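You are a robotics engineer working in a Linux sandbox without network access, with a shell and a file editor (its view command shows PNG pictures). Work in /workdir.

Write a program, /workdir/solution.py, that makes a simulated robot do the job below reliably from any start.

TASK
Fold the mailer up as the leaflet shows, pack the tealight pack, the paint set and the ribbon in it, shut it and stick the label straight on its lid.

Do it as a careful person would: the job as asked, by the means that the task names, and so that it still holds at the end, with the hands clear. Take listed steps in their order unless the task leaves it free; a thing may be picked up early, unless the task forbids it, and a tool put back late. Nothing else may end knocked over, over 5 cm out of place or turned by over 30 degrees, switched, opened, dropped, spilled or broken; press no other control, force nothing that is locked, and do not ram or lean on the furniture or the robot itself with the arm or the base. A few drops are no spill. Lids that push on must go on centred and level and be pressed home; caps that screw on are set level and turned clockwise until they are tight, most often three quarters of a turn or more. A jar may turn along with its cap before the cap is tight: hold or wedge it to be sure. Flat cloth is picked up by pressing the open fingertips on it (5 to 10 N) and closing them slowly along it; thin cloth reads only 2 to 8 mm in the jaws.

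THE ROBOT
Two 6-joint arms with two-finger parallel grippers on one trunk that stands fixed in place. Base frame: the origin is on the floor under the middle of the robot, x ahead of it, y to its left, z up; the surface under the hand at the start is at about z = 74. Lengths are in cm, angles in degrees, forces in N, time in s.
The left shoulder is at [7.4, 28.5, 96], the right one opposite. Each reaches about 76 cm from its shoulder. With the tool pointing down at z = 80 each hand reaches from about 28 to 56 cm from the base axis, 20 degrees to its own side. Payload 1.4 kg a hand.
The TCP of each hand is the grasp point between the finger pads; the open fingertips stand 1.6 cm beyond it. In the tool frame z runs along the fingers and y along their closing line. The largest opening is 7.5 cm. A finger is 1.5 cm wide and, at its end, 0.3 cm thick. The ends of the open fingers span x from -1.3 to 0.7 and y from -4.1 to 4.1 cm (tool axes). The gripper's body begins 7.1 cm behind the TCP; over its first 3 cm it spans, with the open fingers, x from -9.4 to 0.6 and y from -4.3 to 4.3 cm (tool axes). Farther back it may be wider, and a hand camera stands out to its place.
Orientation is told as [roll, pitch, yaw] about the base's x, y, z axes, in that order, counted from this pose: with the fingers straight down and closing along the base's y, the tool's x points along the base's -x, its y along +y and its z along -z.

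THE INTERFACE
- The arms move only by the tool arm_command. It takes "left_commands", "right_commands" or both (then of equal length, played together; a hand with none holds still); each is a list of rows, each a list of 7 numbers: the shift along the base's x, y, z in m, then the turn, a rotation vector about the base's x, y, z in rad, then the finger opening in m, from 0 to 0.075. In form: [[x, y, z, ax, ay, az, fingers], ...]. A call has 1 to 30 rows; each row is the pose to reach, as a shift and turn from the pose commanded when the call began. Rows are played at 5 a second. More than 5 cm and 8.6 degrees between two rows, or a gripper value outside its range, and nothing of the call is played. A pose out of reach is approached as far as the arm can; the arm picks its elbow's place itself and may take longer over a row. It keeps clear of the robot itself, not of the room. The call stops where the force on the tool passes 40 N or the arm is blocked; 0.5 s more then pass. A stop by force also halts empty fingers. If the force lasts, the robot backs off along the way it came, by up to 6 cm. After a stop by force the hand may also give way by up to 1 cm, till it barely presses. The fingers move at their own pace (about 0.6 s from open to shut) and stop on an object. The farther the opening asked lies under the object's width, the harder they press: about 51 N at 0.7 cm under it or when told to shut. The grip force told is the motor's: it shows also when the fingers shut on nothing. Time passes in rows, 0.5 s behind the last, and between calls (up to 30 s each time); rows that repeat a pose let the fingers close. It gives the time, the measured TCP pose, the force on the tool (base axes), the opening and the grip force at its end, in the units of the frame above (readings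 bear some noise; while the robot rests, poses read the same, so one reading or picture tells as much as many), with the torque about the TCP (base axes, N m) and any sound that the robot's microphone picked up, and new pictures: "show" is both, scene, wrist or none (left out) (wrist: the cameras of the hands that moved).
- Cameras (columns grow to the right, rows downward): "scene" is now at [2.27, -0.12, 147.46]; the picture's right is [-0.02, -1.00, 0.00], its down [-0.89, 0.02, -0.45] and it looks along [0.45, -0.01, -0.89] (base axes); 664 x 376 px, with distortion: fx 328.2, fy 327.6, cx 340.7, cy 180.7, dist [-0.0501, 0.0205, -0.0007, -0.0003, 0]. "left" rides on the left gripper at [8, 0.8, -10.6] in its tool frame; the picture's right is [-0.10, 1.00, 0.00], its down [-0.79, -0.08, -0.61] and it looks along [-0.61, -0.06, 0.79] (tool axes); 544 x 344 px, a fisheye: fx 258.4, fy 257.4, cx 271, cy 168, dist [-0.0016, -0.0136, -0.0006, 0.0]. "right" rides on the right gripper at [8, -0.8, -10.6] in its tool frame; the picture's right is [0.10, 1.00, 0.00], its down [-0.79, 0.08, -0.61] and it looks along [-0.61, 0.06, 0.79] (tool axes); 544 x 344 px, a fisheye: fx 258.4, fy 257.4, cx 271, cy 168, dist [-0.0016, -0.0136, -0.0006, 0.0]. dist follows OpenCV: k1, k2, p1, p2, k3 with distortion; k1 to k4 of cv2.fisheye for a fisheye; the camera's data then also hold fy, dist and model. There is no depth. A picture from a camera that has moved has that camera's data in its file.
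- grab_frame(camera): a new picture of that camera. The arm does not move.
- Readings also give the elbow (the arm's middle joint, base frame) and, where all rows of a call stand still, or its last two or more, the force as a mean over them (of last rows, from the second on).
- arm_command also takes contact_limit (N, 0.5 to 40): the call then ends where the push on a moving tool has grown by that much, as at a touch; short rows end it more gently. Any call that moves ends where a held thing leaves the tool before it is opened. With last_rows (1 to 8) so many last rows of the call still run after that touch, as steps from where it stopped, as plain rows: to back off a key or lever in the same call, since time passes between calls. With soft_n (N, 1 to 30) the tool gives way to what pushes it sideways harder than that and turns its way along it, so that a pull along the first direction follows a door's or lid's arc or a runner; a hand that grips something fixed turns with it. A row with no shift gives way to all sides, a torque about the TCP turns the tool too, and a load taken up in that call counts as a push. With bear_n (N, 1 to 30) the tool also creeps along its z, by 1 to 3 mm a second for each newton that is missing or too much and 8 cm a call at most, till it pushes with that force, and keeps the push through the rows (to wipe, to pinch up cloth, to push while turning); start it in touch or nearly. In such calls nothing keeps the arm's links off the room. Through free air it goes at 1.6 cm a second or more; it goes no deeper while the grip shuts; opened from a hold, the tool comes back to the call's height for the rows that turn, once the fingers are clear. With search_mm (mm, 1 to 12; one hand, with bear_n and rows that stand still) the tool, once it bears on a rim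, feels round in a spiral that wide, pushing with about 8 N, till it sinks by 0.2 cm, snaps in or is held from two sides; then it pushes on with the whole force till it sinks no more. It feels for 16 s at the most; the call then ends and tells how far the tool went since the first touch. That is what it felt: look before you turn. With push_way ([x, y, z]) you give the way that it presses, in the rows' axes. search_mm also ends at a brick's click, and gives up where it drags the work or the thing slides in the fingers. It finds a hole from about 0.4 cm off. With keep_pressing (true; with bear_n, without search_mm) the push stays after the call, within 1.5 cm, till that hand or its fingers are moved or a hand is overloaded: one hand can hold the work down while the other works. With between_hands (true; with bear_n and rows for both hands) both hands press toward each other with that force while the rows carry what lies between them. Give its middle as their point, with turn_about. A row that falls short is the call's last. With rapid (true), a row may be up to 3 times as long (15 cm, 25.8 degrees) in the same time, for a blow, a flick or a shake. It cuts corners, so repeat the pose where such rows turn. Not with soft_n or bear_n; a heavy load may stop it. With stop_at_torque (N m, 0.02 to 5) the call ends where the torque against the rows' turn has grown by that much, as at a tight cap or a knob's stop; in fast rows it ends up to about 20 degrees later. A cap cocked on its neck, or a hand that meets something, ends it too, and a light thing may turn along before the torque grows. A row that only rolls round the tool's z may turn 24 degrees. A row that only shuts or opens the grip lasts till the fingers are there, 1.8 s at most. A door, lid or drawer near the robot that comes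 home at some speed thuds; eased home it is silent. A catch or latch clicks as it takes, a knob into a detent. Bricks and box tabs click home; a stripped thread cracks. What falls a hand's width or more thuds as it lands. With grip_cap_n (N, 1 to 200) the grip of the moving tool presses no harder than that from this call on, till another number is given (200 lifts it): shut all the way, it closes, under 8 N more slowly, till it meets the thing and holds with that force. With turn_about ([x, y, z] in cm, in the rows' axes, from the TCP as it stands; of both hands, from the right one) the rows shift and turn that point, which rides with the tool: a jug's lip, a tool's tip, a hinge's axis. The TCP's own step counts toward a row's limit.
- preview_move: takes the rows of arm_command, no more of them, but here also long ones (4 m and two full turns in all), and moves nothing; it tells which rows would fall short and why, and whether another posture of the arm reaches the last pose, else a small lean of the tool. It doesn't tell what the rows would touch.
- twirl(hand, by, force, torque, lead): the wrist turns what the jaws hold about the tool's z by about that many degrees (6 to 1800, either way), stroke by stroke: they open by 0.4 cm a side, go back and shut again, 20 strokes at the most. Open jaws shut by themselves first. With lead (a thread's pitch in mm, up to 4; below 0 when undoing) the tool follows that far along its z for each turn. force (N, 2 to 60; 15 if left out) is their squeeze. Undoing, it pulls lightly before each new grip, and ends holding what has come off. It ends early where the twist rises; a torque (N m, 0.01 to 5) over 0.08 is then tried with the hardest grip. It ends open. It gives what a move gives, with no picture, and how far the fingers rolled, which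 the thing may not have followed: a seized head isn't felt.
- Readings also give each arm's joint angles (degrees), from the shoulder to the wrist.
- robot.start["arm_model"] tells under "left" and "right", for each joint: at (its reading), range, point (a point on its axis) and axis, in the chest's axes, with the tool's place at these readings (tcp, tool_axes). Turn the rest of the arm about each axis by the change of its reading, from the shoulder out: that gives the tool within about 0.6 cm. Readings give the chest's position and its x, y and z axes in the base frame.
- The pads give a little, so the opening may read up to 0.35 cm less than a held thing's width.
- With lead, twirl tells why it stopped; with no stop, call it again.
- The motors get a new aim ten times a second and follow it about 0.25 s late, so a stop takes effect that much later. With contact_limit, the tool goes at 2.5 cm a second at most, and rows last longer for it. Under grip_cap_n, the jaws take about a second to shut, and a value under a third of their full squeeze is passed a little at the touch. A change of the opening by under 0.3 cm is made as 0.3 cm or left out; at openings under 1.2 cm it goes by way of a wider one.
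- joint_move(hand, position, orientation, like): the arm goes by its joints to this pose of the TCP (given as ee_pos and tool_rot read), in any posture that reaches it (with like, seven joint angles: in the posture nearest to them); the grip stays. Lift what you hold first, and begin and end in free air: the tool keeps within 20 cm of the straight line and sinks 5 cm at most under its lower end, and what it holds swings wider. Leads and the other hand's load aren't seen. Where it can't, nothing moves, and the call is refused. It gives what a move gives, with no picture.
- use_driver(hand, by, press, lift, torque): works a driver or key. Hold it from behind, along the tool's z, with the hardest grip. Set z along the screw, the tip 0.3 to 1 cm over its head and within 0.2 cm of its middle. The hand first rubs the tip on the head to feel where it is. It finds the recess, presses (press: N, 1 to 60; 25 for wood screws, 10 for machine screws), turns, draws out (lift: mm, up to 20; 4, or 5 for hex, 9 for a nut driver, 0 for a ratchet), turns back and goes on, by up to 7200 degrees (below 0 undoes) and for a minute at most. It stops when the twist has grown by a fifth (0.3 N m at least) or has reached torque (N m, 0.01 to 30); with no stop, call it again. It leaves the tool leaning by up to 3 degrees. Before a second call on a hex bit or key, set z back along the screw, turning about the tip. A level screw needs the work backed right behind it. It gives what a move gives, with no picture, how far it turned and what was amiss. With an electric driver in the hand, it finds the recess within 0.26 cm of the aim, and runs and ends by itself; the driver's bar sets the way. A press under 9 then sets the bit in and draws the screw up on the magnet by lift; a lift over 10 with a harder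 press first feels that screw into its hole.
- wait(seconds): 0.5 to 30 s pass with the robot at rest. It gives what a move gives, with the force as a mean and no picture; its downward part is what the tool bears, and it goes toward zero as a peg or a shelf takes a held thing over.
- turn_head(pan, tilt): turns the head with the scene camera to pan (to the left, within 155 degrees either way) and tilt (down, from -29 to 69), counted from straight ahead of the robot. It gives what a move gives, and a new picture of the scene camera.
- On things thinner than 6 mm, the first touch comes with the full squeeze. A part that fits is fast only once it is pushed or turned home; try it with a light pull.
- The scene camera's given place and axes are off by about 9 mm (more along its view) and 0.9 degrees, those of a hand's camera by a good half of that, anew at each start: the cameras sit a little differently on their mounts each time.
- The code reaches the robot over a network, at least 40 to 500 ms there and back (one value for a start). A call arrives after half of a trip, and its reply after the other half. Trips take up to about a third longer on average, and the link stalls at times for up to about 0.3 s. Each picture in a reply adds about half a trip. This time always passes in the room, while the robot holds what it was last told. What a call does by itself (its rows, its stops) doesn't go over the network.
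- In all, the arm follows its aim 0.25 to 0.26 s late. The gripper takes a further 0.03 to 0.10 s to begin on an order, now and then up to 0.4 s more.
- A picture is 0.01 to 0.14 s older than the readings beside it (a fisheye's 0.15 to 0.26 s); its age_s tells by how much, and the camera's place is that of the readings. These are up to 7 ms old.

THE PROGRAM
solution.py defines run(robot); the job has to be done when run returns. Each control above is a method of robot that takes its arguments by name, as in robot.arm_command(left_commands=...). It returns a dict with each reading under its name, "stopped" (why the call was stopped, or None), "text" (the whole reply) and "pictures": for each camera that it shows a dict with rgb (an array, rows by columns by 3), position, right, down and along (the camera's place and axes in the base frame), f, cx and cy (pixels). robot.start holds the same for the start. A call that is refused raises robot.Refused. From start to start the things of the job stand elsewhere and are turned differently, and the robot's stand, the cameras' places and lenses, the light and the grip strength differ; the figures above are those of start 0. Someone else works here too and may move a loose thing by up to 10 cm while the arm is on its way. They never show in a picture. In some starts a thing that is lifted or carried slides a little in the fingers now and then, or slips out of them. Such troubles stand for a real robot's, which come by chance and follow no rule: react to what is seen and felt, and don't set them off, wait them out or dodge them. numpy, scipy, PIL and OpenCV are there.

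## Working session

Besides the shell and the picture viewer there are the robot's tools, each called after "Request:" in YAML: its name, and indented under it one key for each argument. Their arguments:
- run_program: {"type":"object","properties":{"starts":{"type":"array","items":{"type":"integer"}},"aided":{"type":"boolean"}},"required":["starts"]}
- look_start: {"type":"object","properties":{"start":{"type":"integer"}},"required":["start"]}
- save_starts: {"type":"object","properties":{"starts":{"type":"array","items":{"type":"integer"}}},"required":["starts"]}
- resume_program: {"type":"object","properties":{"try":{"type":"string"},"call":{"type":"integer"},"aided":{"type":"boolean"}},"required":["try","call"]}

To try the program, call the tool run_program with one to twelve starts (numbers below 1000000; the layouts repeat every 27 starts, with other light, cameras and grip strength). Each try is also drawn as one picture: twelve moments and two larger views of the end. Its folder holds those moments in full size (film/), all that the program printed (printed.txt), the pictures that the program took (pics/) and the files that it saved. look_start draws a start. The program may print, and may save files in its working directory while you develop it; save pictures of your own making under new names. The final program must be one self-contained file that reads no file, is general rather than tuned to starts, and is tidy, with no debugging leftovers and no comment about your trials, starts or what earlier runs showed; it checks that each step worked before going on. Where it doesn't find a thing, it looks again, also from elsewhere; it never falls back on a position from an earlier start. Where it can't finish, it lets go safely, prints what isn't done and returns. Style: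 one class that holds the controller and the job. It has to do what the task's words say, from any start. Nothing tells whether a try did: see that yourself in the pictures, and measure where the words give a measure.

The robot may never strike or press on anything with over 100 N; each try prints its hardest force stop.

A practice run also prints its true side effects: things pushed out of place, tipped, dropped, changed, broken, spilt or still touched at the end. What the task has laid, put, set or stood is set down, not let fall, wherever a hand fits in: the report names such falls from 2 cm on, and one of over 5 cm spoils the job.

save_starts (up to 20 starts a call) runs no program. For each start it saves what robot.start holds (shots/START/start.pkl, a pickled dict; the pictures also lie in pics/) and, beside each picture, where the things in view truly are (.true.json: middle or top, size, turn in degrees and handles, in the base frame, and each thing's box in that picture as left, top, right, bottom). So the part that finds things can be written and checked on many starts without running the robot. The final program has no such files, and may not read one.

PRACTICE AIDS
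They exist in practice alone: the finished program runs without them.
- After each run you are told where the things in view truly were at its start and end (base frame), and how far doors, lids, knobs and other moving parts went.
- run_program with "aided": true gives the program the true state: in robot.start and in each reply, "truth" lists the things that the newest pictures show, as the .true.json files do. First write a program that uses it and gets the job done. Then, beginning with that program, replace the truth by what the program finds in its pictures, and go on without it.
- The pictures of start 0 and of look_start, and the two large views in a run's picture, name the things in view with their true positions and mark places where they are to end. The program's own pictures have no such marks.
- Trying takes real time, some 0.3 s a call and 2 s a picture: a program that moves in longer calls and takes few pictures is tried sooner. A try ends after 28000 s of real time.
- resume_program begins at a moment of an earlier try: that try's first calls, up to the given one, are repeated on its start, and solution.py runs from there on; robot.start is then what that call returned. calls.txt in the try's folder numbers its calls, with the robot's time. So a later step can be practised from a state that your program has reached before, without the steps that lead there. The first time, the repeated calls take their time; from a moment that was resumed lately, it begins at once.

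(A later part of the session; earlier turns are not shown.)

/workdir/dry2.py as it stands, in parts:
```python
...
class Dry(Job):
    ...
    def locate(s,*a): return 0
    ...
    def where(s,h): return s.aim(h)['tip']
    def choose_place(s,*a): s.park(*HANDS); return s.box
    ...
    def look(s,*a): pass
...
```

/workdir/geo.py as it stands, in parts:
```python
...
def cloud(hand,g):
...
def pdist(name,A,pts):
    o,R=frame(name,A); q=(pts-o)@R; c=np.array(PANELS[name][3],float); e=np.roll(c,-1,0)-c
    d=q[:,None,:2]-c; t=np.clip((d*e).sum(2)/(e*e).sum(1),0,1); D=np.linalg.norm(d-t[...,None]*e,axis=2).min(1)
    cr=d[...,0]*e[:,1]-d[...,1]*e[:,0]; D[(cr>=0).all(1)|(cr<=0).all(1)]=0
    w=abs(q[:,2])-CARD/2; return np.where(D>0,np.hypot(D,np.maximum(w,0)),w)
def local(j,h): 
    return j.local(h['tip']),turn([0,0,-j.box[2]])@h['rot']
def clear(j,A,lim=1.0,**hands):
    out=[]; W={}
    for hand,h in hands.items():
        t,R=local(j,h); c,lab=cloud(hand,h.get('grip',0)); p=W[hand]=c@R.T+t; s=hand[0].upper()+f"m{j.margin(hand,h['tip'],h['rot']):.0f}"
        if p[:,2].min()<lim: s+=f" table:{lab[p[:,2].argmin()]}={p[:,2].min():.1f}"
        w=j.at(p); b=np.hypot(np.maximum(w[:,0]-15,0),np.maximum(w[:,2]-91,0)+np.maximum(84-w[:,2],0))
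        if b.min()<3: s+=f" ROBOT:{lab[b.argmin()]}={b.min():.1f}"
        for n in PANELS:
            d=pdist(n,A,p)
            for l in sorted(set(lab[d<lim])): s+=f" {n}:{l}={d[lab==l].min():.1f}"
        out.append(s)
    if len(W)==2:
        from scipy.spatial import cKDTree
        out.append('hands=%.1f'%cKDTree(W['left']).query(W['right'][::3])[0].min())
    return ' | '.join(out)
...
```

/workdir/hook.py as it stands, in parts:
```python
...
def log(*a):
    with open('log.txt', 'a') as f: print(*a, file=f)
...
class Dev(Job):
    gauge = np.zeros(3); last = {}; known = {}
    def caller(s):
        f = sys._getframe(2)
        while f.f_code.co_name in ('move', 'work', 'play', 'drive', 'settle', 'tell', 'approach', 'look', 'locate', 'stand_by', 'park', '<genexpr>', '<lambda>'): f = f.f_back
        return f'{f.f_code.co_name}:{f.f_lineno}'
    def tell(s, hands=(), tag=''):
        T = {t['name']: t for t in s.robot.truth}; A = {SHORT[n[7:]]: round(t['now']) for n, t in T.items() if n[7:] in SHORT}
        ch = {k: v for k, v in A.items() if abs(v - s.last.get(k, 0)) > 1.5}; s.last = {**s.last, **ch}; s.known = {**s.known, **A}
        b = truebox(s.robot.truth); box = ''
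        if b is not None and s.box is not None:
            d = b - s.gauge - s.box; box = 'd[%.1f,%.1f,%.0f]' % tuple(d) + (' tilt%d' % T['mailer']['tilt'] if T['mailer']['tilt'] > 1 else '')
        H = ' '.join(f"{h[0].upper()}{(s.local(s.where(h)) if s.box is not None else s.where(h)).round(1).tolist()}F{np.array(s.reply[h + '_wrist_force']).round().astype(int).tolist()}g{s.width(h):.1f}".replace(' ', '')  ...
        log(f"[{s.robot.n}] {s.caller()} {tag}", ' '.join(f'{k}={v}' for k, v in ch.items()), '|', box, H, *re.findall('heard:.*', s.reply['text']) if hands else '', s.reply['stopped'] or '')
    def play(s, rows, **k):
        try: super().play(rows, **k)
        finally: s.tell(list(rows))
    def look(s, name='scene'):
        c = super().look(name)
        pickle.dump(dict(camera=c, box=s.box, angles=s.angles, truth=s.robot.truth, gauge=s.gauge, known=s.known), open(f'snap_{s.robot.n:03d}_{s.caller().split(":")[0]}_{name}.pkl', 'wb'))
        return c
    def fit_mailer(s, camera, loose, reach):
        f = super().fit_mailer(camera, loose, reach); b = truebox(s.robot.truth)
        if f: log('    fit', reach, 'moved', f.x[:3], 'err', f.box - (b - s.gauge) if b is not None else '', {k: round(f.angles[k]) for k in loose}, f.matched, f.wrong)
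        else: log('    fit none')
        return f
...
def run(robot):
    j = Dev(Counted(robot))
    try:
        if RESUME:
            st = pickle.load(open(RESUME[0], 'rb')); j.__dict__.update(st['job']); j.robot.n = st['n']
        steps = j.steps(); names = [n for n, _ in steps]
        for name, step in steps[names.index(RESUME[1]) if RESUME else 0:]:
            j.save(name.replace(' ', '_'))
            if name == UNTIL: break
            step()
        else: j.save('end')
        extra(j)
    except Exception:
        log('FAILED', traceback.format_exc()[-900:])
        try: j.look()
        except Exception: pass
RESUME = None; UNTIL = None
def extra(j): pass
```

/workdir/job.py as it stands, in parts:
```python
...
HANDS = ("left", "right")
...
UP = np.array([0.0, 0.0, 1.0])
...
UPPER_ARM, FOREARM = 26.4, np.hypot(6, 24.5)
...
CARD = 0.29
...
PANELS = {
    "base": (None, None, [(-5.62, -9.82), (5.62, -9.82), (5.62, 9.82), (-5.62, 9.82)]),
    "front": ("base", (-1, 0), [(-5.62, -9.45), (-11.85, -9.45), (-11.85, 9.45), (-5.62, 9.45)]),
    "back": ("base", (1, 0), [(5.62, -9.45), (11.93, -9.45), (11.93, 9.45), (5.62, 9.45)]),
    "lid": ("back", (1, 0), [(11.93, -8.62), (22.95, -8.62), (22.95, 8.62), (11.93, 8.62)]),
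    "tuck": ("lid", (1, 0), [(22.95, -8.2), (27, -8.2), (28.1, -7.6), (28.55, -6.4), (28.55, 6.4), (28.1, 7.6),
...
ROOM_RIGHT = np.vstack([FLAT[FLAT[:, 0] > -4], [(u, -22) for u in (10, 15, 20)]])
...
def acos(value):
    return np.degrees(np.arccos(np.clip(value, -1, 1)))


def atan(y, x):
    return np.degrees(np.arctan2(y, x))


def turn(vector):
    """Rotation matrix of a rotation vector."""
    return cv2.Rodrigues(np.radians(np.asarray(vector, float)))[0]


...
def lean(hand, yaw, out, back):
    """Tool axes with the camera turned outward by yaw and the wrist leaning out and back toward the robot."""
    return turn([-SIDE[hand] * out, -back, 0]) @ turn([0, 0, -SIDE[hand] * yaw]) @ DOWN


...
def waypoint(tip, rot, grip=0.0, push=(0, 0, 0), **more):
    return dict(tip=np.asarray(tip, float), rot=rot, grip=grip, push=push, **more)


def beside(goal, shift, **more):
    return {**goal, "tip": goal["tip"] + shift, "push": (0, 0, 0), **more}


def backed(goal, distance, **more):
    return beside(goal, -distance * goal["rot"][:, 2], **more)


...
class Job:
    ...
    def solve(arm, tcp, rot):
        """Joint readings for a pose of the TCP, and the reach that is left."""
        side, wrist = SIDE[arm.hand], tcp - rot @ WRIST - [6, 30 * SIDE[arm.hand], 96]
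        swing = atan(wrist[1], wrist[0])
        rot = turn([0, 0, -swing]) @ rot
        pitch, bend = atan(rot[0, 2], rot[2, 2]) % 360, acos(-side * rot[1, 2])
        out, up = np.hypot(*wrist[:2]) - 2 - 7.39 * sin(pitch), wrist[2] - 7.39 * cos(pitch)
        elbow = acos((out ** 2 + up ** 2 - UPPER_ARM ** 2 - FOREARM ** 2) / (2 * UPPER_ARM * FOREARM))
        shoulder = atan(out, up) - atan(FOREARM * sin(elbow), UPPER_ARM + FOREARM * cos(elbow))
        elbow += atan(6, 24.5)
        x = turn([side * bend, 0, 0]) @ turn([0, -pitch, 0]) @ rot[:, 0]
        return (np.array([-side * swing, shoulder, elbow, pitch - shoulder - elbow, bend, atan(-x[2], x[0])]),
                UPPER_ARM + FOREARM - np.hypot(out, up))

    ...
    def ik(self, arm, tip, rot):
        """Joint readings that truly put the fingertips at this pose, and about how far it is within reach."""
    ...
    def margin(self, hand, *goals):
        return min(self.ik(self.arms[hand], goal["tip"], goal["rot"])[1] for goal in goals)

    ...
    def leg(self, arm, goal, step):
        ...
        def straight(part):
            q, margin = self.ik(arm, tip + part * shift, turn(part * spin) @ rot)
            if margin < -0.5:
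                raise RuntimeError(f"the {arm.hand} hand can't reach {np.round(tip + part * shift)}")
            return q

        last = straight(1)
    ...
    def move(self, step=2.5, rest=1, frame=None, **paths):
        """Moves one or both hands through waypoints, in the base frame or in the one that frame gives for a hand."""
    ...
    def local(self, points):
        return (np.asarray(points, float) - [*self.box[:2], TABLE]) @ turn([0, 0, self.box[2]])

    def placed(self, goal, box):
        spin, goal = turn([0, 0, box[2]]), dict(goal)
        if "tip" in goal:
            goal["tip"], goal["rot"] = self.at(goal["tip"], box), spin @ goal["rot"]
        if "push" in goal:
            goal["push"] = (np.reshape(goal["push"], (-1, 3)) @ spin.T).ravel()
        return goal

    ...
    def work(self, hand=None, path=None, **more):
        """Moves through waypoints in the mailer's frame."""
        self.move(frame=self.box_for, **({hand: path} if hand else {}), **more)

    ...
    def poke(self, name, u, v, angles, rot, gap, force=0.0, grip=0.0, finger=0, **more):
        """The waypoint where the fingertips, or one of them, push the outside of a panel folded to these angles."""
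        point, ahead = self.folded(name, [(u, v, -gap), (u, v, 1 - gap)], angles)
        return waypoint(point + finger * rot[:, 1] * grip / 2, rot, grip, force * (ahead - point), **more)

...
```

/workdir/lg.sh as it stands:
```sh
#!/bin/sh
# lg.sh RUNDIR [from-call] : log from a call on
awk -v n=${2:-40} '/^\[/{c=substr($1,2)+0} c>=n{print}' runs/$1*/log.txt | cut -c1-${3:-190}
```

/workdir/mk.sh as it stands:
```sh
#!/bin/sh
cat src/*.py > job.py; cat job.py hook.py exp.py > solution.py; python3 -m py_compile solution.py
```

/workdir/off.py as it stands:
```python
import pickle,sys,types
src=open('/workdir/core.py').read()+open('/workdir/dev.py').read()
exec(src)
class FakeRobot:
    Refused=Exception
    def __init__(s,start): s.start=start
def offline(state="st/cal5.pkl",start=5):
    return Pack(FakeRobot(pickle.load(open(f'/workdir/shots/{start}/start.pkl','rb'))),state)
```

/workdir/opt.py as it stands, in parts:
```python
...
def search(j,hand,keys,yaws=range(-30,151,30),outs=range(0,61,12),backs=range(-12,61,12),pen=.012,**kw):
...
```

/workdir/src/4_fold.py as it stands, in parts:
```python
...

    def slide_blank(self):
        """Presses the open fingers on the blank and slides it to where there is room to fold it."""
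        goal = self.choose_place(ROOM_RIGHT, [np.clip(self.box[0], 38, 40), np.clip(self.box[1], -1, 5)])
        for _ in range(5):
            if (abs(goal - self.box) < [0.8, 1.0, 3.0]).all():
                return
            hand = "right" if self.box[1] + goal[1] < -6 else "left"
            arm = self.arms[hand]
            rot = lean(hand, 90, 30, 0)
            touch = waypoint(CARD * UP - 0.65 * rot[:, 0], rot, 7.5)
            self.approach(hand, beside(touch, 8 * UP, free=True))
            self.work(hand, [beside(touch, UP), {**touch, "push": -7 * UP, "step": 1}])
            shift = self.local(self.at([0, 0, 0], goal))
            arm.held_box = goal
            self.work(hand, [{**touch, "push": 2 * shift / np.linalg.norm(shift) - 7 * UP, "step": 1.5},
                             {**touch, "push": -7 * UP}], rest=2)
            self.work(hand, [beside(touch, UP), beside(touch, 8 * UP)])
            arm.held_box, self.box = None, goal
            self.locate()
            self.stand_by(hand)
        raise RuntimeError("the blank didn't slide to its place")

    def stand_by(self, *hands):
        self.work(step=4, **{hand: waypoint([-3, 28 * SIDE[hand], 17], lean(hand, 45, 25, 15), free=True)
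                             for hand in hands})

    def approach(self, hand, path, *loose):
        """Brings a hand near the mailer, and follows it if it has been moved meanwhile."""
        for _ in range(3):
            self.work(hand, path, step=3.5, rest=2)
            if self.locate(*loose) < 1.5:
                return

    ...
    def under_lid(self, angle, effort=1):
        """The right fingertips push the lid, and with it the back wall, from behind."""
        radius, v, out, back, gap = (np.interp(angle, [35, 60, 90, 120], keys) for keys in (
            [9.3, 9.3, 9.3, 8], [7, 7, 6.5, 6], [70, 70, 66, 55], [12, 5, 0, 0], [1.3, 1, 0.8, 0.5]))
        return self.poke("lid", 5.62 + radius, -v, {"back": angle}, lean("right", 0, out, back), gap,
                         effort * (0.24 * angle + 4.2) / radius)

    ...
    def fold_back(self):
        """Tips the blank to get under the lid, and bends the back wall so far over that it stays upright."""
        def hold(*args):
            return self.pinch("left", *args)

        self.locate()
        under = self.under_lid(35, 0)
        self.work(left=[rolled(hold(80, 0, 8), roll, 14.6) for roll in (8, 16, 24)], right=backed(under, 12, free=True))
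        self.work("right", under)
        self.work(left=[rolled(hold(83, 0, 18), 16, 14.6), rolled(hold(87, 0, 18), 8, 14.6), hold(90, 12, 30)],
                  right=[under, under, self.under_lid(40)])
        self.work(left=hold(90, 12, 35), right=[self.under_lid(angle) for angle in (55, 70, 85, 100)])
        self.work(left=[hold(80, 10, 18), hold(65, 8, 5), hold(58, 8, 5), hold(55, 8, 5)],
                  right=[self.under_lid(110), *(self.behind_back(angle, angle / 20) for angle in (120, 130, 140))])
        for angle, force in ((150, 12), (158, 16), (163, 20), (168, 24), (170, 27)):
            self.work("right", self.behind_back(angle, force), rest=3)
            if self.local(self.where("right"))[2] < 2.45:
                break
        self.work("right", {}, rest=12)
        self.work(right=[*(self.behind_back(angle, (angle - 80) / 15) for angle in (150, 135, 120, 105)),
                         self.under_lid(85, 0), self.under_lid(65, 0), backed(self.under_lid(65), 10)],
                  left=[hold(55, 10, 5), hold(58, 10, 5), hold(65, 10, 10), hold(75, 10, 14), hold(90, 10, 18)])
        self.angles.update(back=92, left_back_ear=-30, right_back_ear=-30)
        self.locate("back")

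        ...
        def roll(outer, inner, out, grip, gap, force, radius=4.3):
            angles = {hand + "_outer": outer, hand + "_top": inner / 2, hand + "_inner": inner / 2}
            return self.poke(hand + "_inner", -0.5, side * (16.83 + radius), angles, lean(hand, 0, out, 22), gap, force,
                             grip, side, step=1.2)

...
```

View /workdir/runs/072_start5/film.png

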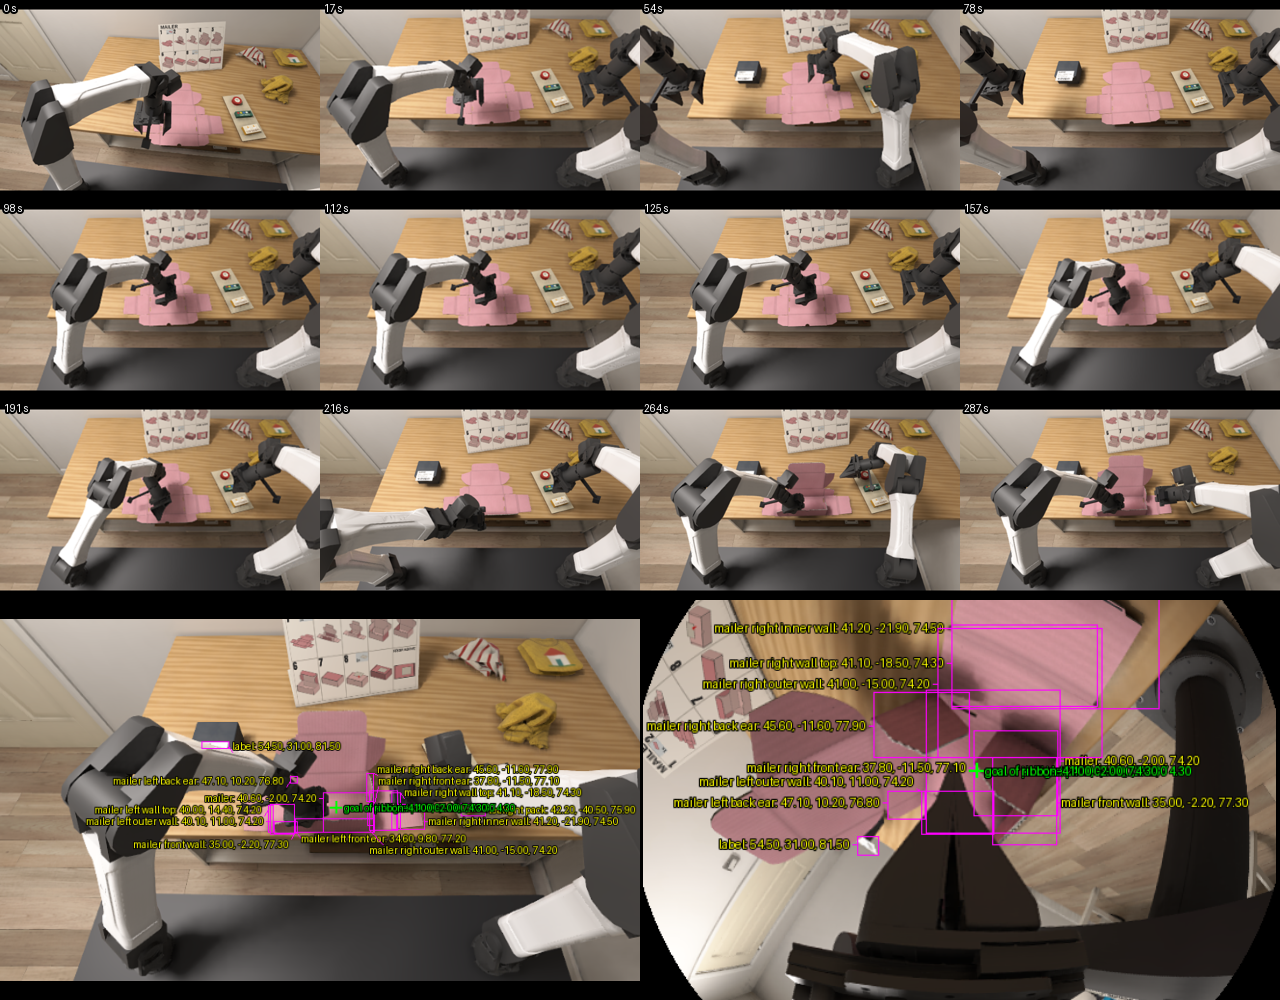

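```bash
cd /workdir; cat > ed.py <<'E'
import glob
def rep(old,new,count=1):
    hits=[p for p in sorted(glob.glob('/workdir/src/*.py')) if old in open(p).read()]
    assert len(hits)==1 and open(hits[0]).read().count(old)==count, (len(hits),old[:70])
    s=open(hits[0]).read(); open(hits[0],'w').write(s.replace(old,new))
def method(name,new):
    import re
    for p in sorted(glob.glob('/workdir/src/*.py')):
        s=open(p).read(); m=re.search(r'(    @staticmethod\n)?    def %s\(.*?\n(?=\n    (def |@|# ---)|\n*\Z)'%name,s,re.S)
        if m: open(p,'w').write(s[:m.start()]+(new.strip('\n')+'\n' if new else '')+s[m.end()+(0 if new else 1):]); return
    raise KeyError(name)
E
python3 - <<'E'
from ed import *
rep('''        elbow = acos((out ** 2 + up ** 2 - UPPER_ARM ** 2 - FOREARM ** 2) / (2 * UPPER_ARM * FOREARM))''',
'''        elbow = max(acos((out ** 2 + up ** 2 - UPPER_ARM ** 2 - FOREARM ** 2) / (2 * UPPER_ARM * FOREARM)), 5)''')
rep('''            if margin < -0.5:
                raise RuntimeError(f"the {arm.hand} hand can't reach {np.round(tip + part * shift)}")
            return q
''','''            if margin < -2.5:
                raise RuntimeError(f"the {arm.hand} hand can't reach {np.round(tip + part * shift)}")
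            return np.clip(q, arm.limits[:, 0] + 1, arm.limits[:, 1] - 1)
''')
method('slide_blank','''
    def slide_blank(self):
        """Presses the open fingers on the blank and slides it to where there is room to fold it."""
        goal = self.choose_place(ROOM_RIGHT, [np.clip(self.box[0], 38, 40), np.clip(self.box[1], -1, 5)])
        for _ in range(3):
            if (abs(goal - self.box) < [0.8, 1.0, 4.0]).all():
                return
            hand = "right" if self.box[1] + goal[1] < -6 else "left"
            arm, rot = self.arms[hand], lean(hand, 90, 30, 0)
            touch = waypoint([1, 0, CARD] - 0.65 * rot[:, 0], rot, 7.5, -6 * UP)
            self.approach(hand, beside(touch, 8 * UP, free=True))
            self.work(hand, [beside(touch, UP), {**touch, "step": 1}])
            arm.held_box, self.box = goal, goal
            for _ in range(4):
                self.work(hand, touch, step=1.5, rest=3)
                self.locate()
                if (abs(goal - self.box) < [0.4, 0.5, 2.0]).all():
                    break
                arm.held_box = goal + np.clip(arm.held_box - self.box, [-4, -4, -12], [4, 4, 12])
            arm.held_box = None
            self.work(hand, [touch, beside(touch, UP), beside(touch, 8 * UP)])
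            self.stand_by(hand)
            self.locate()
        if (abs(goal - self.box) > [1.5, 2.0, 7.0]).any():
            raise RuntimeError("the blank didn't slide to its place")
''')
rep('''[9.3, 9.3, 9.3, 8], [7, 7, 6.5, 6], [70, 70, 66, 55], [12, 5, 0, 0], [1.3, 1, 0.8, 0.5]))''','''[10.3, 10, 9.6, 8.3], [5.3, 5.3, 5.3, 5.3], [70, 70, 66, 55], [12, 5, 0, 0], [1.6, 1.3, 0.9, 0.5]))''')
rep('''            if self.local(self.where("right"))[2] < 2.45:
                break''','''            u, _, height = self.local(self.where("right"))
            if atan(height, u - 5.62) > 158:
                break''')
E
python3 - <<'E'
s=open('/workdir/hook.py').read()
s=s.replace("finally: s.tell(list(rows))","""finally: s.tell(list(rows))
        for c in WATCH.get(s.caller().split(':')[0], ()): s.look(c)""").replace("RESUME = None; UNTIL = None","RESUME = None; UNTIL = None; WATCH = {}")
s=s.replace("def caller(s):\n        f = sys._getframe(2)","def caller(s):\n        f = sys._getframe(1)")
s=s.replace("traceback.format_exc()[-900:]","[f'{f.name}:{f.lineno}' for f in traceback.extract_tb(sys.exc_info()[2])], repr(sys.exc_info()[1])")
s=s.replace("        finally: s.tell(list(rows))","        finally:\n            if s.caller()[:6] != 'settle' and sys._getframe(1).f_code.co_name != 'settle': s.tell(list(rows))")
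s=s.replace("if f: log('    fit'","if f and (loose or abs(f.x[:3] / [1, 1, 4]).max() > .3 or f.wrong > 15 or b is None or abs((f.box - b + s.gauge) / [1, 1, 4]).max() > .3): log('    fit'").replace("        else: log('    fit none')","        if not f: log('    fit none')")
open('/workdir/hook.py','w').write(s)
E
echo "RESUME=('/workdir/runs/072_start5/ck_back.pkl','back')" > exp.py; ./mk.sh; python3 dry2.py | head -6
```

```text
phase 0
36 -4.1 fold_bar976  -0.1 fold_bar976   3.2 park:ll332    3.2 park:ll332    2.0 fold_bal927   0.3 fold_bal927  -0.9 fold_bal927 
38 -6.5 fold_bar976  -1.4 fold_bar976   3.1 fold_bar976   3.2 park:ll332    2.7 fold_bal927   1.2 fold_bal927   0.1 fold_bal927 
40 -6.2 fold_bar976  -4.2 fold_bar976   1.9 fold_bar976   2.7 lift_frl847   2.5 lift_frr847   1.8 lift_frr847  -0.8 lift_frr847 
42 -5.8 fold_bar976  -3.9 fold_bar976  -0.3 fold_bar976   1.3 fold_bar970   0.9 lift_frr847  -0.6 lift_frr847  -1.5 lift_frr847 
44 -5.6 fold_bar976  -4.0 fold_bar969  -1.9 fold_bar970  -0.7 fold_bar970  -1.4 lift_frr847  -2.5 lift_frr847  -3.2 lift_frr847 
```

Request:
resume_program:
  try: "072_start5"
  call: 103
  aided: true

```text
start 5: the program ran to its end; ended at 252 s after 7 calls; force stops 1, the hardest at 44 N; side effects: parcel front is still touched; parcel back is still touched; parcel right dust is still touched; picture: runs/073_start5/film.png
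truly, at the start (base frame, cm): mailer middle [42.6, -3.6, 74.1], turned -86.0 degrees; tealight pack middle [42.2, -40.5, 75.9], turned -73.0 degrees; mailer inside top [43.0, -3.6, 74.3], turned -86.0 degrees; paint set middle [50.9, -38.3, 75.9], turned -80.0 degrees; ribbon middle [59.6, -36.1, 75.8], turned -76.0 degrees; label middle [54.5, 31.0, 81.5], turned -90.0 degrees; mailer left front ear middle [33.0, 7.7, 74.1], turned to -0.0 degrees (shut 90.0, open 0.0); mailer front wall middle [33.8, -4.3, 74.1], turned to -0.0 degrees (shut 90.0, open 0.0); mailer left outer wall middle [41.6, 9.4, 74.1], turned to -0.0 degrees (shut 90.0, open 0.0); mailer left wall top middle [41.3, 12.8, 74.1], turned to 0.0 degrees (shut 90.0, open 0.0); mailer left inner wall middle [41.0, 16.3, 74.1], turned to 0.0 degrees (shut 90.0, open 0.0); mailer left back ear middle [50.3, 9.0, 74.1], turned to 0.0 degrees (shut 90.0, open 0.0); mailer right front ear middle [34.9, -16.2, 74.1], turned to -0.0 degrees (shut 90.0, open 0.0); mailer back wall middle [51.4, -2.9, 74.1], turned to -0.0 degrees (shut 90.0, open 0.0); mailer right outer wall middle [43.6, -16.6, 74.1], turned to -0.0 degrees (shut 90.0, open 0.0); mailer right wall top middle [43.8, -20.0, 74.1], turned to 0.0 degrees (shut 90.0, open 0.0)
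truly, at the end (base frame, cm): mailer middle [37.5, -1.1, 74.9], turned -89.0 degrees; tealight pack middle [42.2, -40.5, 75.9], turned -73.0 degrees; mailer inside top [37.9, -1.1, 75.2], turned -89.0 degrees; paint set middle [50.9, -38.3, 75.9], turned -80.0 degrees; ribbon middle [59.6, -36.1, 75.8], turned -76.0 degrees; label middle [54.5, 31.0, 81.5], turned -90.0 degrees; mailer right back ear middle [45.2, -12.9, 78.4], turned to -1.3 degrees (shut 90.0, open 0.0); mailer right lid wing middle [50.3, -11.0, 85.9], turned to 49.3 degrees (shut 90.0, open 0.0); mailer left front ear middle [30.8, 10.8, 76.7], turned to -0.4 degrees (shut 90.0, open 0.0); mailer front wall middle [31.0, -1.2, 76.8], turned to 82.6 degrees (shut 90.0, open 0.0); mailer left outer wall middle [37.3, 11.9, 74.9], turned to 0.7 degrees (shut 90.0, open 0.0); mailer back wall middle [45.0, -0.9, 78.5], turned to 41.1 degrees (shut 90.0, open 0.0); mailer lid middle [51.2, -0.8, 84.4], turned to -13.4 degrees (shut 90.0, open 0.0); mailer right outer wall middle [37.6, -13.9, 75.9], turned to 17.2 degrees (shut 90.0, open 0.0); mailer left wall top middle [37.2, 15.4, 75.0], turned to 1.2 degrees (shut 90.0, open 0.0); mailer right wall top middle [37.5, -17.3, 76.9], turned to 0.5 degrees (shut 90.0, open 0.0)
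truly, parts that move: mailer left front ear turns from 90 (shut) to 0 (open) degrees: -0 at the start, -0.4 to 0.4 on the way, -0.4 at the end; mailer front wall turns from 90 (shut) to 0 (open) degrees: -0 at the start, -0 to 119.5 on the way, 82.6 at the end; mailer left outer wall turns from 90 (shut) to 0 (open) degrees: -0 at the start, -0 to 2.6 on the way, 0.7 at the end; mailer left wall top turns from 90 (shut) to 0 (open) degrees: 0 at the start, 0 to 12.9 on the way, 1.2 at the end; mailer left inner wall turns from 90 (shut) to 0 (open) degrees: 0 at the start, 0 to 8.2 on the way, 8.2 at the end; mailer left back ear turns from 90 (shut) to 0 (open) degrees: 0 at the start, 0 to 0.2 on the way, 0.2 at the end; mailer right front ear turns from 90 (shut) to 0 (open) degrees: -0 at the start, -0 to 170.2 on the way, 93.4 at the end; mailer back wall turns from 90 (shut) to 0 (open) degrees: -0 at the start, -0.3 to 72.4 on the way, 41.1 at the end
```

```bash
cd /workdir; ./lg.sh 073 100 260; ls runs/073*/film
```

```text
[105] fold_back:922  F=80 lo=2 lt=13 li=8 | d[0.5,1.7,2] tilt23 L[-5.7,8.2,6.9]F[0,-1,1]g0.2 R[13.1,-16.5,8.7]F[-1,0,0]g0.0 
[106] fold_back:923   | d[0.5,1.7,2] tilt24 R[15.0,-5.2,4.8]F[-3,0,2]g0.0 
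[107] fold_back:924  rbe=8 rw=24 F=93 B=25 lt=1 ro=33 rt=4 | d[1.4,0.2,3] tilt5 L[-5.1,6.0,3.2]F[-1,1,10]g0.3 R[14.5,-6.0,4.0]F[1,-2,-6]g0.0 
[108] fold_back:926  rbe=-12 rw=43 B=72 ro=40 rt=6 L=-33 ri=6 | d[-1.1,-0.2,-2] tilt3 L[-6.6,6.3,3.1]F[-1,4,15]g0.2 R[6.9,-7.6,6.5]F[8,-5,-6]g0.0 
[109] fold_back:927  rbe=-1 rw=49 F=82 B=41 L=-13 ro=17 rt=0 | d[-3.5,1.1,0] tilt11 L[-10.0,7.1,2.8]F[-3,4,8]g0.2 R[7.1,-7.1,6.3]F[1,-1,1]g0.0 stopped in row 7 (left hand): the force on the tool passed its limit at 44 N (the readings are from after the stop); 
FAILED ['run:1425', 'fold_back:927', 'work:359', 'move:264', 'play:1396', 'play:302'] RuntimeError('a move was cut short: stopped in row 7 (left hand): the force on the tool passed its limit at 44 N (the readings are from after the stop); the commanded pose is
00_0s.png
01_25s.png
02_37s.png
03_62s.png
04_86s.png
05_104s.png
06_118s.png
07_143s.png
08_181s.png
09_213s.png
10_236s.png
11_252s.png
```

```bash
cd /workdir; cat > geo2.py <<'E'
"""clearances in the mailer frame for the new job"""
from dry2 import *
from scipy.spatial import ConvexHull
src=open('geo.py').read(); exec(src[src.index('FZ='):src.index('def local(')].replace('PANELS[name][3]','PANELS[name][2]'))
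def pts(hand,g):
    c,lab=cloud(hand,g.get('grip',0)); return c@g['rot'].T+g['tip'],lab
def clear(hand,g,A,lim=.8,roll=None):
    p,lab=pts(hand,g); s=''
    if p[:,2].min()<lim: s+=f" table:{lab[p[:,2].argmin()]}={p[:,2].min():.1f}"
    if roll: p=(p-[0,roll[1],0])@turn([-np.sign(roll[1])*roll[0],0,0])+[0,roll[1],0]
    for n in PANELS:
        d=pdist(n,A,p)
        for l in sorted(set(lab[d<lim])): s+=f" {n}:{l}={d[lab==l].min():.1f}"
    return s
J=Dry([40,0,0])
def marg(hand,g,boxes=((40,-3,0),(38,-3,0),(40,7,0),(38,7,0))):
    return ' '.join('%.1f'%J.margin(hand,J.placed(g,b)) for b in boxes)
E
python3 - <<'E'
from geo2 import *
g=backed(J.under_lid(55),14); print(J.ik(J.arms['right'],*[J.placed(g,[40,-4,0])[k] for k in('tip','rot')]))
for tip in ((15,-5.3,4.7),(17,-5.3,4.7),(18,-5.3,4.7)):
  for spin in (0,-8,-15):
    for back in (12,0):
        g=waypoint(tip,turn([0,0,-spin])@lean('right',0,70,back)); p,lab=pts('right',g); cam=(lab=='cam')
        print(tip,spin,back,'cam u>%.1f z>%.1f'%(p[cam,0].min(),p[cam,2].min()),'low %.1f'%p[:,2].min(),'|',marg('right',g),'|',marg('right',backed(g,12)))
E
```

```text
(array([-11.4895408 ,  69.00225025,  47.44404953,  80.49833033,
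        20.64225223, -23.2579711 ]), np.float64(1.8754174171597562))
(15, -5.3, 4.7) 0 12 cam u>2.2 z>4.0 low 2.0 | 5.4 5.5 6.6 7.5 | 4.3 4.3 5.3 5.3
(15, -5.3, 4.7) 0 0 cam u>4.5 z>5.9 low 1.9 | 1.6 3.6 2.3 4.3 | -2.6 -1.3 1.4 3.4
(15, -5.3, 4.7) -8 12 cam u>4.0 z>4.0 low 2.0 | 2.8 4.5 3.4 5.4 | -1.3 0.6 2.9 4.4
(15, -5.3, 4.7) -8 0 cam u>6.0 z>5.9 low 1.9 | -3.4 -1.3 -1.9 0.2 | -8.0 -6.1 -5.2 -3.1
(15, -5.3, 4.7) -15 12 cam u>5.5 z>4.0 low 2.0 | -1.6 0.5 -0.1 2.0 | -6.3 -4.4 -2.9 -0.9
(15, -5.3, 4.7) -15 0 cam u>7.5 z>5.9 low 1.9 | -7.4 -5.4 -6.2 -4.1 | -12.1 -10.2 -10.4 -8.3
(17, -5.3, 4.7) 0 12 cam u>4.2 z>4.0 low 2.0 | 5.1 5.4 4.7 6.6 | 3.4 4.3 5.2 5.3
(17, -5.3, 4.7) 0 0 cam u>6.5 z>5.9 low 1.9 | -0.5 1.6 0.3 2.3 | -4.5 -2.6 -0.7 1.4
(17, -5.3, 4.7) -8 12 cam u>6.0 z>4.0 low 2.0 | 0.8 2.8 1.4 3.4 | -3.2 -1.3 0.9 2.9
(17, -5.3, 4.7) -8 0 cam u>8.0 z>5.9 low 1.9 | -5.4 -3.4 -4.0 -1.9 | -10.0 -8.0 -7.2 -5.2
(17, -5.3, 4.7) -15 12 cam u>7.5 z>4.0 low 2.0 | -3.6 -1.6 -2.2 -0.1 | -8.3 -6.3 -5.0 -2.9
(17, -5.3, 4.7) -15 0 cam u>9.5 z>5.9 low 1.9 | -9.5 -7.4 -8.3 -6.2 | -14.1 -12.1 -12.4 -10.4
(18, -5.3, 4.7) 0 12 cam u>5.2 z>4.0 low 2.0 | 4.1 5.4 3.7 5.6 | 2.4 4.3 5.2 5.2
(18, -5.3, 4.7) 0 0 cam u>7.5 z>5.9 low 1.9 | -1.5 0.5 -0.7 1.3 | -5.5 -3.5 -1.7 0.3
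(18, -5.3, 4.7) -8 12 cam u>7.0 z>4.0 low 2.0 | -0.2 1.8 0.4 2.4 | -4.2 -2.3 -0.1 1.9
(18, -5.3, 4.7) -8 0 cam u>9.0 z>5.9 low 1.9 | -6.5 -4.4 -5.0 -2.9 | -11.0 -9.0 -8.2 -6.2
(18, -5.3, 4.7) -15 12 cam u>8.5 z>4.0 low 2.0 | -4.6 -2.6 -3.2 -1.1 | -9.3 -7.3 -6.0 -4.0
(18, -5.3, 4.7) -15 0 cam u>10.5 z>5.9 low 1.9 | -10.5 -8.4 -9.3 -7.2 | -15.1 -13.1 -13.4 -11.4
```

```bash
cd /workdir; python3 - <<'E'
s=open('/workdir/hook.py').read()
s=s.replace("    def look(s, name='scene'):","""    def move(s, **k):
        P = {h: (k[h] if isinstance(k[h], list) else [k[h]]) for h in HANDS if h in k}
        if s.caller().split(':')[0] not in WATCH: return super().move(**k)
        n = max(map(len, P.values()))
        for i in range(n): super().move(**{**k, **{h: p[i] if i < len(p) else {} for h, p in P.items()}, **({} if i == n - 1 else {'rest': 0})})
    def look(s, name='scene'):""")
open('/workdir/hook.py','w').write(s)
from ed import *
rep('''        radius, v, out, back, gap = (np.interp(angle, [35, 60, 90, 120], keys) for keys in (
            [10.3, 10, 9.6, 8.3], [5.3, 5.3, 5.3, 5.3], [70, 70, 66, 55], [12, 5, 0, 0], [1.6, 1.3, 0.9, 0.5]))
        return self.poke("lid", 5.62 + radius, -v, {"back": angle}, lean("right", 0, out, back), gap,''','''        radius, v, out, back, gap = (np.interp(angle, [28, 60, 90, 120], keys) for keys in (
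            [13, 10.8, 9.8, 8.3], [6, 6, 6, 6], [70, 70, 66, 55], [10, 5, 0, 0], [1.6, 1.3, 0.9, 0.5]))
        return self.poke("lid", 5.62 + radius, -v, {"back": angle}, lean("right", 0, out, back), gap,''')
rep("under = self.under_lid(35, 0)","under = self.under_lid(28, 0)")
rep("right=[under, under, self.under_lid(40)])","right=[under, under, self.under_lid(30)])")
rep("for angle in (55, 70, 85, 100)])","for angle in (45, 60, 75, 88, 100)])")
E
echo "RESUME=('/workdir/runs/072_start5/ck_back.pkl','back'); WATCH={'fold_back':('scene',)}; UNTIL='rbe'" > exp.py; ./mk.sh; python3 dry2.py | head -6;  python3 - <<'E'
from geo2 import *
for a in (28,30,45,60,75,88,100,110):
    g=J.under_lid(a); p,lab=pts('right',g); print(a,g['tip'].round(1),'cam u %.1f'%p[lab=='cam',0].min(),marg('right',g),clear('right',g,{'back':a,'front':90,'right_front_ear':90}))
E
```

```text
phase 0
36 -7.1 fold_bar976  -1.9 fold_bar976   2.1 fold_bar976   3.2 park:ll332    2.0 fold_bal927   0.3 fold_bal927  -0.9 fold_bal927 
38 -7.0 fold_bar976  -3.9 fold_bar976   1.1 fold_bar976   3.2 park:ll332    2.7 fold_bal927   1.2 fold_bal927   0.1 fold_bal927 
40 -6.7 fold_bar976  -4.9 fold_bar976  -0.7 fold_bar976   2.4 fold_bar922   2.5 lift_frr847   1.8 lift_frr847  -0.8 lift_frr847 
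42 -6.4 fold_bar976  -4.6 fold_bar976  -2.3 fold_bar976   0.4 fold_bar922   0.9 lift_frr847  -0.6 lift_frr847  -1.5 lift_frr847 
44 -7.8 fold_bar922  -5.6 fold_bar922  -3.4 fold_bar922  -1.5 fold_bar922  -1.4 lift_frr847  -2.5 lift_frr847  -3.2 lift_frr847 
28 [17.8 -6.   4.8] cam u 5.4 3.3 5.2 3.3 5.3  lid:f+=-0.1 lid:f-=0.4 right_wing:body=0.8 right_wing:f+=-0.1 right_wing:f-=-0.1
30 [17.5 -6.   5.2] cam u 5.1 3.5 5.1 3.5 5.5  lid:f+=-0.1 lid:f-=0.4 right_wing:body=0.7 right_wing:f+=-0.1 right_wing:f-=-0.1
45 [15.  -6.   7.5] cam u 3.0 5.0 5.0 5.4 6.7  lid:f+=-0.1 lid:f-=0.2 right_wing:body=0.4 right_wing:f+=-0.1 right_wing:f-=-0.1
60 [12.1 -6.   8.8] cam u 0.6 4.9 4.9 6.4 6.5  lid:f+=-0.1 lid:f-=0.1 right_wing:body=0.1 right_wing:f+=-0.1 right_wing:f-=-0.1
75 [ 9.3 -6.   9.8] cam u -1.7 5.2 5.3 6.6 6.7  lid:f+=-0.1 lid:f-=0.0 right_wing:body=0.0 right_wing:f+=-0.1 right_wing:f-=-0.1
88 [ 6.9 -6.  10. ] cam u -3.7 5.6 5.6 6.8 7.0  lid:f+=0.0 lid:f-=0.1 right_wing:body=-0.0 right_wing:f+=-0.1 right_wing:f-=-0.0
100 [ 4.8 -6.   9.4] cam u -5.7 6.6 6.6 7.8 7.9  lid:f+=-0.0 lid:f-=-0.1 right_wing:body=0.8 right_wing:f+=0.2 right_wing:f-=0.1
110 [ 3.2 -6.   8.6] cam u -7.3 7.5 7.5 8.7 8.8  lid:f+=-0.1 lid:f-=-0.1 right_wing:f+=0.4 right_wing:f-=0.1
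```

Request:
resume_program:
  try: "072_start5"
  call: 103
  aided: true

```text
start 5: the program ran to its end; ended at 297 s after 58 calls; force stops 0; side effects: parcel front is still touched; picture: runs/074_start5/film.png
truly, at the start (base frame, cm): mailer middle [42.6, -3.6, 74.1], turned -86.0 degrees; tealight pack middle [42.2, -40.5, 75.9], turned -73.0 degrees; mailer inside top [43.0, -3.6, 74.3], turned -86.0 degrees; paint set middle [50.9, -38.3, 75.9], turned -80.0 degrees; ribbon middle [59.6, -36.1, 75.8], turned -76.0 degrees; label middle [54.5, 31.0, 81.5], turned -90.0 degrees; mailer left front ear middle [33.0, 7.7, 74.1], turned to -0.0 degrees (shut 90.0, open 0.0); mailer front wall middle [33.8, -4.3, 74.1], turned to -0.0 degrees (shut 90.0, open 0.0); mailer left outer wall middle [41.6, 9.4, 74.1], turned to -0.0 degrees (shut 90.0, open 0.0); mailer left wall top middle [41.3, 12.8, 74.1], turned to 0.0 degrees (shut 90.0, open 0.0); mailer left inner wall middle [41.0, 16.3, 74.1], turned to 0.0 degrees (shut 90.0, open 0.0); mailer left back ear middle [50.3, 9.0, 74.1], turned to 0.0 degrees (shut 90.0, open 0.0); mailer right front ear middle [34.9, -16.2, 74.1], turned to -0.0 degrees (shut 90.0, open 0.0); mailer back wall middle [51.4, -2.9, 74.1], turned to -0.0 degrees (shut 90.0, open 0.0); mailer right outer wall middle [43.6, -16.6, 74.1], turned to -0.0 degrees (shut 90.0, open 0.0); mailer right wall top middle [43.8, -20.0, 74.1], turned to 0.0 degrees (shut 90.0, open 0.0)
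truly, at the end (base frame, cm): mailer middle [40.5, -2.0, 74.1], turned -89.0 degrees; tealight pack middle [42.2, -40.5, 75.9], turned -73.0 degrees; mailer inside top [40.9, -2.0, 74.3], turned -89.0 degrees; paint set middle [50.9, -38.3, 75.9], turned -80.0 degrees; ribbon middle [59.6, -36.1, 75.8], turned -76.0 degrees; label middle [54.5, 31.0, 81.5], turned -90.0 degrees; mailer left front ear middle [34.6, 9.8, 77.2], turned to -0.3 degrees (shut 90.0, open 0.0); mailer front wall middle [34.9, -2.2, 77.3], turned to 91.2 degrees (shut 90.0, open 0.0); mailer right lid wing middle [46.5, -12.9, 86.0], turned to 14.0 degrees (shut 90.0, open 0.0); mailer left outer wall middle [40.2, 10.9, 74.2], turned to 0.0 degrees (shut 90.0, open 0.0); mailer left wall top middle [40.1, 14.4, 74.2], turned to 1.2 degrees (shut 90.0, open 0.0); mailer right back ear middle [47.8, -13.2, 77.3], turned to -41.7 degrees (shut 90.0, open 0.0); mailer back wall middle [45.9, -1.9, 77.3], turned to 94.7 degrees (shut 90.0, open 0.0); mailer left back ear middle [47.3, 9.5, 77.3], turned to -41.7 degrees (shut 90.0, open 0.0); mailer left lid wing middle [46.5, 9.1, 85.8], turned to 1.3 degrees (shut 90.0, open 0.0); mailer left inner wall middle [40.0, 17.9, 74.3], turned to 1.3 degrees (shut 90.0, open 0.0)
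truly, parts that move: mailer left front ear turns from 90 (shut) to 0 (open) degrees: -0 at the start, -0.3 to 0.3 on the way, -0.3 at the end; mailer front wall turns from 90 (shut) to 0 (open) degrees: -0 at the start, -0 to 92.5 on the way, 91.2 at the end; mailer left outer wall turns from 90 (shut) to 0 (open) degrees: -0 at the start, -0 to 2.6 on the way, 0 at the end; mailer left wall top turns from 90 (shut) to 0 (open) degrees: 0 at the start, 0 to 13.5 on the way, 1.2 at the end; mailer left inner wall turns from 90 (shut) to 0 (open) degrees: 0 at the start, 0 to 7.5 on the way, 1.3 at the end; mailer left back ear turns from 90 (shut) to 0 (open) degrees: 0 at the start, -41.7 to 1.4 on the way, -41.7 at the end; mailer right front ear turns from 90 (shut) to 0 (open) degrees: -0 at the start, -0 to 97.6 on the way, 93.4 at the end; mailer back wall turns from 90 (shut) to 0 (open) degrees: -0 at the start, -0.3 to 162.3 on the way, 94.7 at the end
```

```bash
cd /workdir; ./lg.sh 074 100 200
```

```text
[105] fold_back:922  F=81 lo=2 lt=3 li=2 | d[0.0,0.7,1] tilt7 L[-6.1,6.9,4.2]F[1,-1,-1]g0.2 R[15.7,-17.1,9.1]F[-3,0,1]g0.0 
[107] fold_back:922  lt=9 li=4 | d[0.2,1.1,2] tilt15 L[-5.9,7.5,5.6]F[0,-1,2]g0.2 R[15.7,-17.2,9.0]F[0,-1,0]g0.0 
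[109] fold_back:922  lt=14 li=7 | d[0.5,1.8,3] tilt23 L[-5.8,8.2,6.8]F[0,1,5]g0.2 R[15.7,-17.2,9.0]F[-1,0,0]g0.0 
[111] fold_back:923   | d[0.5,1.8,3] tilt23 R[17.6,-6.0,4.8]F[-2,0,0]g0.0 
[113] fold_back:924  rw=3 F=84 B=2 lt=8 | d[0.6,1.1,3] tilt16 L[-5.7,7.3,5.7]F[-1,2,3]g0.2 R[17.6,-6.0,4.8]F[-2,0,0]g0.0 
[115] fold_back:924  rw=10 F=92 lt=2 B=5 li=2 | d[0.9,0.7,3] tilt10 L[-5.2,6.5,4.9]F[-2,2,1]g0.2 R[17.7,-6.1,4.6]F[-1,-1,0]g0.0 
[117] fold_back:924  rw=40 L=2 B=14 | d[1.3,0.6,4] tilt4 L[-5.1,6.2,3.0]F[-1,2,10]g0.2 R[17.3,-6.5,3.7]F[0,-2,-5]g0.0 
[119] fold_back:926  B=30 ro=40 | d[1.2,0.5,3] tilt4 L[-5.2,6.2,3.0]F[-1,2,12]g0.2 R[15.6,-6.8,6.0]F[4,-3,-4]g0.0 
[121] fold_back:926  rw=31 rbe=-3 B=53 ro=16 | d[1.1,0.5,2] tilt4 L[-5.2,6.2,3.0]F[0,2,12]g0.2 R[12.9,-7.0,8.0]F[4,-3,-2]g0.0 
[123] fold_back:926  rw=19 rbe=-10 B=74 ro=14 | d[1.0,0.5,2] tilt3 L[-5.3,6.2,3.0]F[0,2,13]g0.2 R[9.9,-7.0,9.1]F[4,-3,0]g0.0 
[125] fold_back:926  rbe=-14 B=91 | d[1.0,0.5,2] tilt3 L[-5.3,6.2,3.0]F[1,2,13]g0.2 R[7.2,-6.7,9.4]F[4,-4,-1]g0.0 
[127] fold_back:926  L=-3 B=96 ro=12 | d[0.6,0.3,1] tilt3 L[-5.4,6.2,3.0]F[2,2,12]g0.2 R[6.0,-7.0,9.1]F[6,-4,0]g0.0 
[129] fold_back:927  F=83 L=-1 B=108 | d[-0.7,0.3,0] L[-6.9,6.2,3.1]F[1,2,10]g0.2 R[3.4,-6.3,8.1]F[3,-1,0]g0.0 
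[131] fold_back:927  rbe=-9 F=67 B=133 ro=7 L=-3 lo=0 | d[-0.7,0.3,0] L[-7.7,6.2,2.9]F[-3,4,15]g0.2 R[1.6,-5.0,4.8]F[2,-1,4]g0.0 
[133] fold_back:927  F=60 B=138 | d[-0.7,0.3,0] L[-8.1,6.2,2.6]F[-8,7,19]g0.2 R[1.2,-5.0,4.4]F[5,0,3]g0.0 
[135] fold_back:927  F=56 B=140 | d[-0.7,0.3,0] L[-8.3,6.3,2.5]F[-9,6,21]g0.2 R[1.0,-5.1,4.1]F[5,-1,6]g0.0 
[137] fold_back:930  rbe=-16 B=144 ro=12 L=-8 | d[-0.7,0.3,0] R[0.6,-5.1,3.7]F[7,-1,12]g0.0 
[139] fold_back:930  rbe=-23 B=147 L=-11 | d[-0.7,0.3,0] R[0.4,-5.2,3.3]F[5,0,16]g0.0 
[141] fold_back:930  rbe=-32 B=150 L=-16 | d[-0.7,0.3,0] R[-0.0,-5.3,2.8]F[4,-2,22]g0.0 
[143] fold_back:930  rbe=-50 rw=10 B=155 L=-24 | d[-0.7,0.3,0] R[-0.2,-5.3,2.1]F[6,-2,27]g0.0 
[145] fold_back:934  rbe=-78 rfe=96 B=162 L=-38 | d[-0.7,0.3,0] R[-0.5,-5.3,1.5]F[5,-1,25]g0.0 
[147] fold_back:935  rbe=-63 rfe=98 rw=13 B=156 L=-24 | d[-0.7,0.3,0] R[0.3,-5.3,2.9]F[2,0,2]g0.0 L[-8.4,6.3,2.4]F[-8,7,22]g0.2 
[149] fold_back:935  rbe=-50 rfe=94 F=58 B=150 L=-19 | d[-0.6,0.1,0] R[0.7,-5.3,3.4]F[0,-2,2]g0.0 L[-8.2,6.2,2.6]F[-5,6,13]g0.2 
[151] fold_back:935  rbe=-42 F=66 B=135 L=-17 | d[-0.6,0.1,0] R[2.1,-5.1,4.5]F[-1,0,1]g0.0 L[-7.7,6.2,2.8]F[-4,2,13]g0.2 
[153] fold_back:935  F=76 B=115 | d[-0.6,0.1,0] R[4.1,-5.0,5.1]F[-2,0,1]g0.0 L[-7.2,6.2,2.9]F[-3,2,14]g0.2 
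[155] fold_back:935  F=91 B=95 | d[-0.6,0.2,0] R[7.5,-6.1,10.0]F[-1,1,-1]g0.0 L[-6.2,6.3,3.0]F[-3,1,12]g0.2 
[157] fold_back:935  lbe=-42 | d[-0.6,0.2,0] R[11.3,-6.1,9.3]F[-4,2,1]g0.0 L[-6.2,6.3,3.0]F[-1,0,10]g0.2 
[159] fold_back:935   | d[-0.6,0.2,0] R[10.8,-15.3,12.7]F[-4,2,1]g0.0 L[-6.2,6.3,3.0]F[-1,1,11]g0.2 
    fit 2 moved [-0.3  -0.13  1.84] err [ 0.26 -0.38  1.71] {'back': 84} 129 15
== rbe call 161 t=296 cpu=2 [40.15 -2.22  2.91] rfe=93 ro=12 lbe=-42 B=95 L=-17 F=91 rbe=-42 rw=14
```

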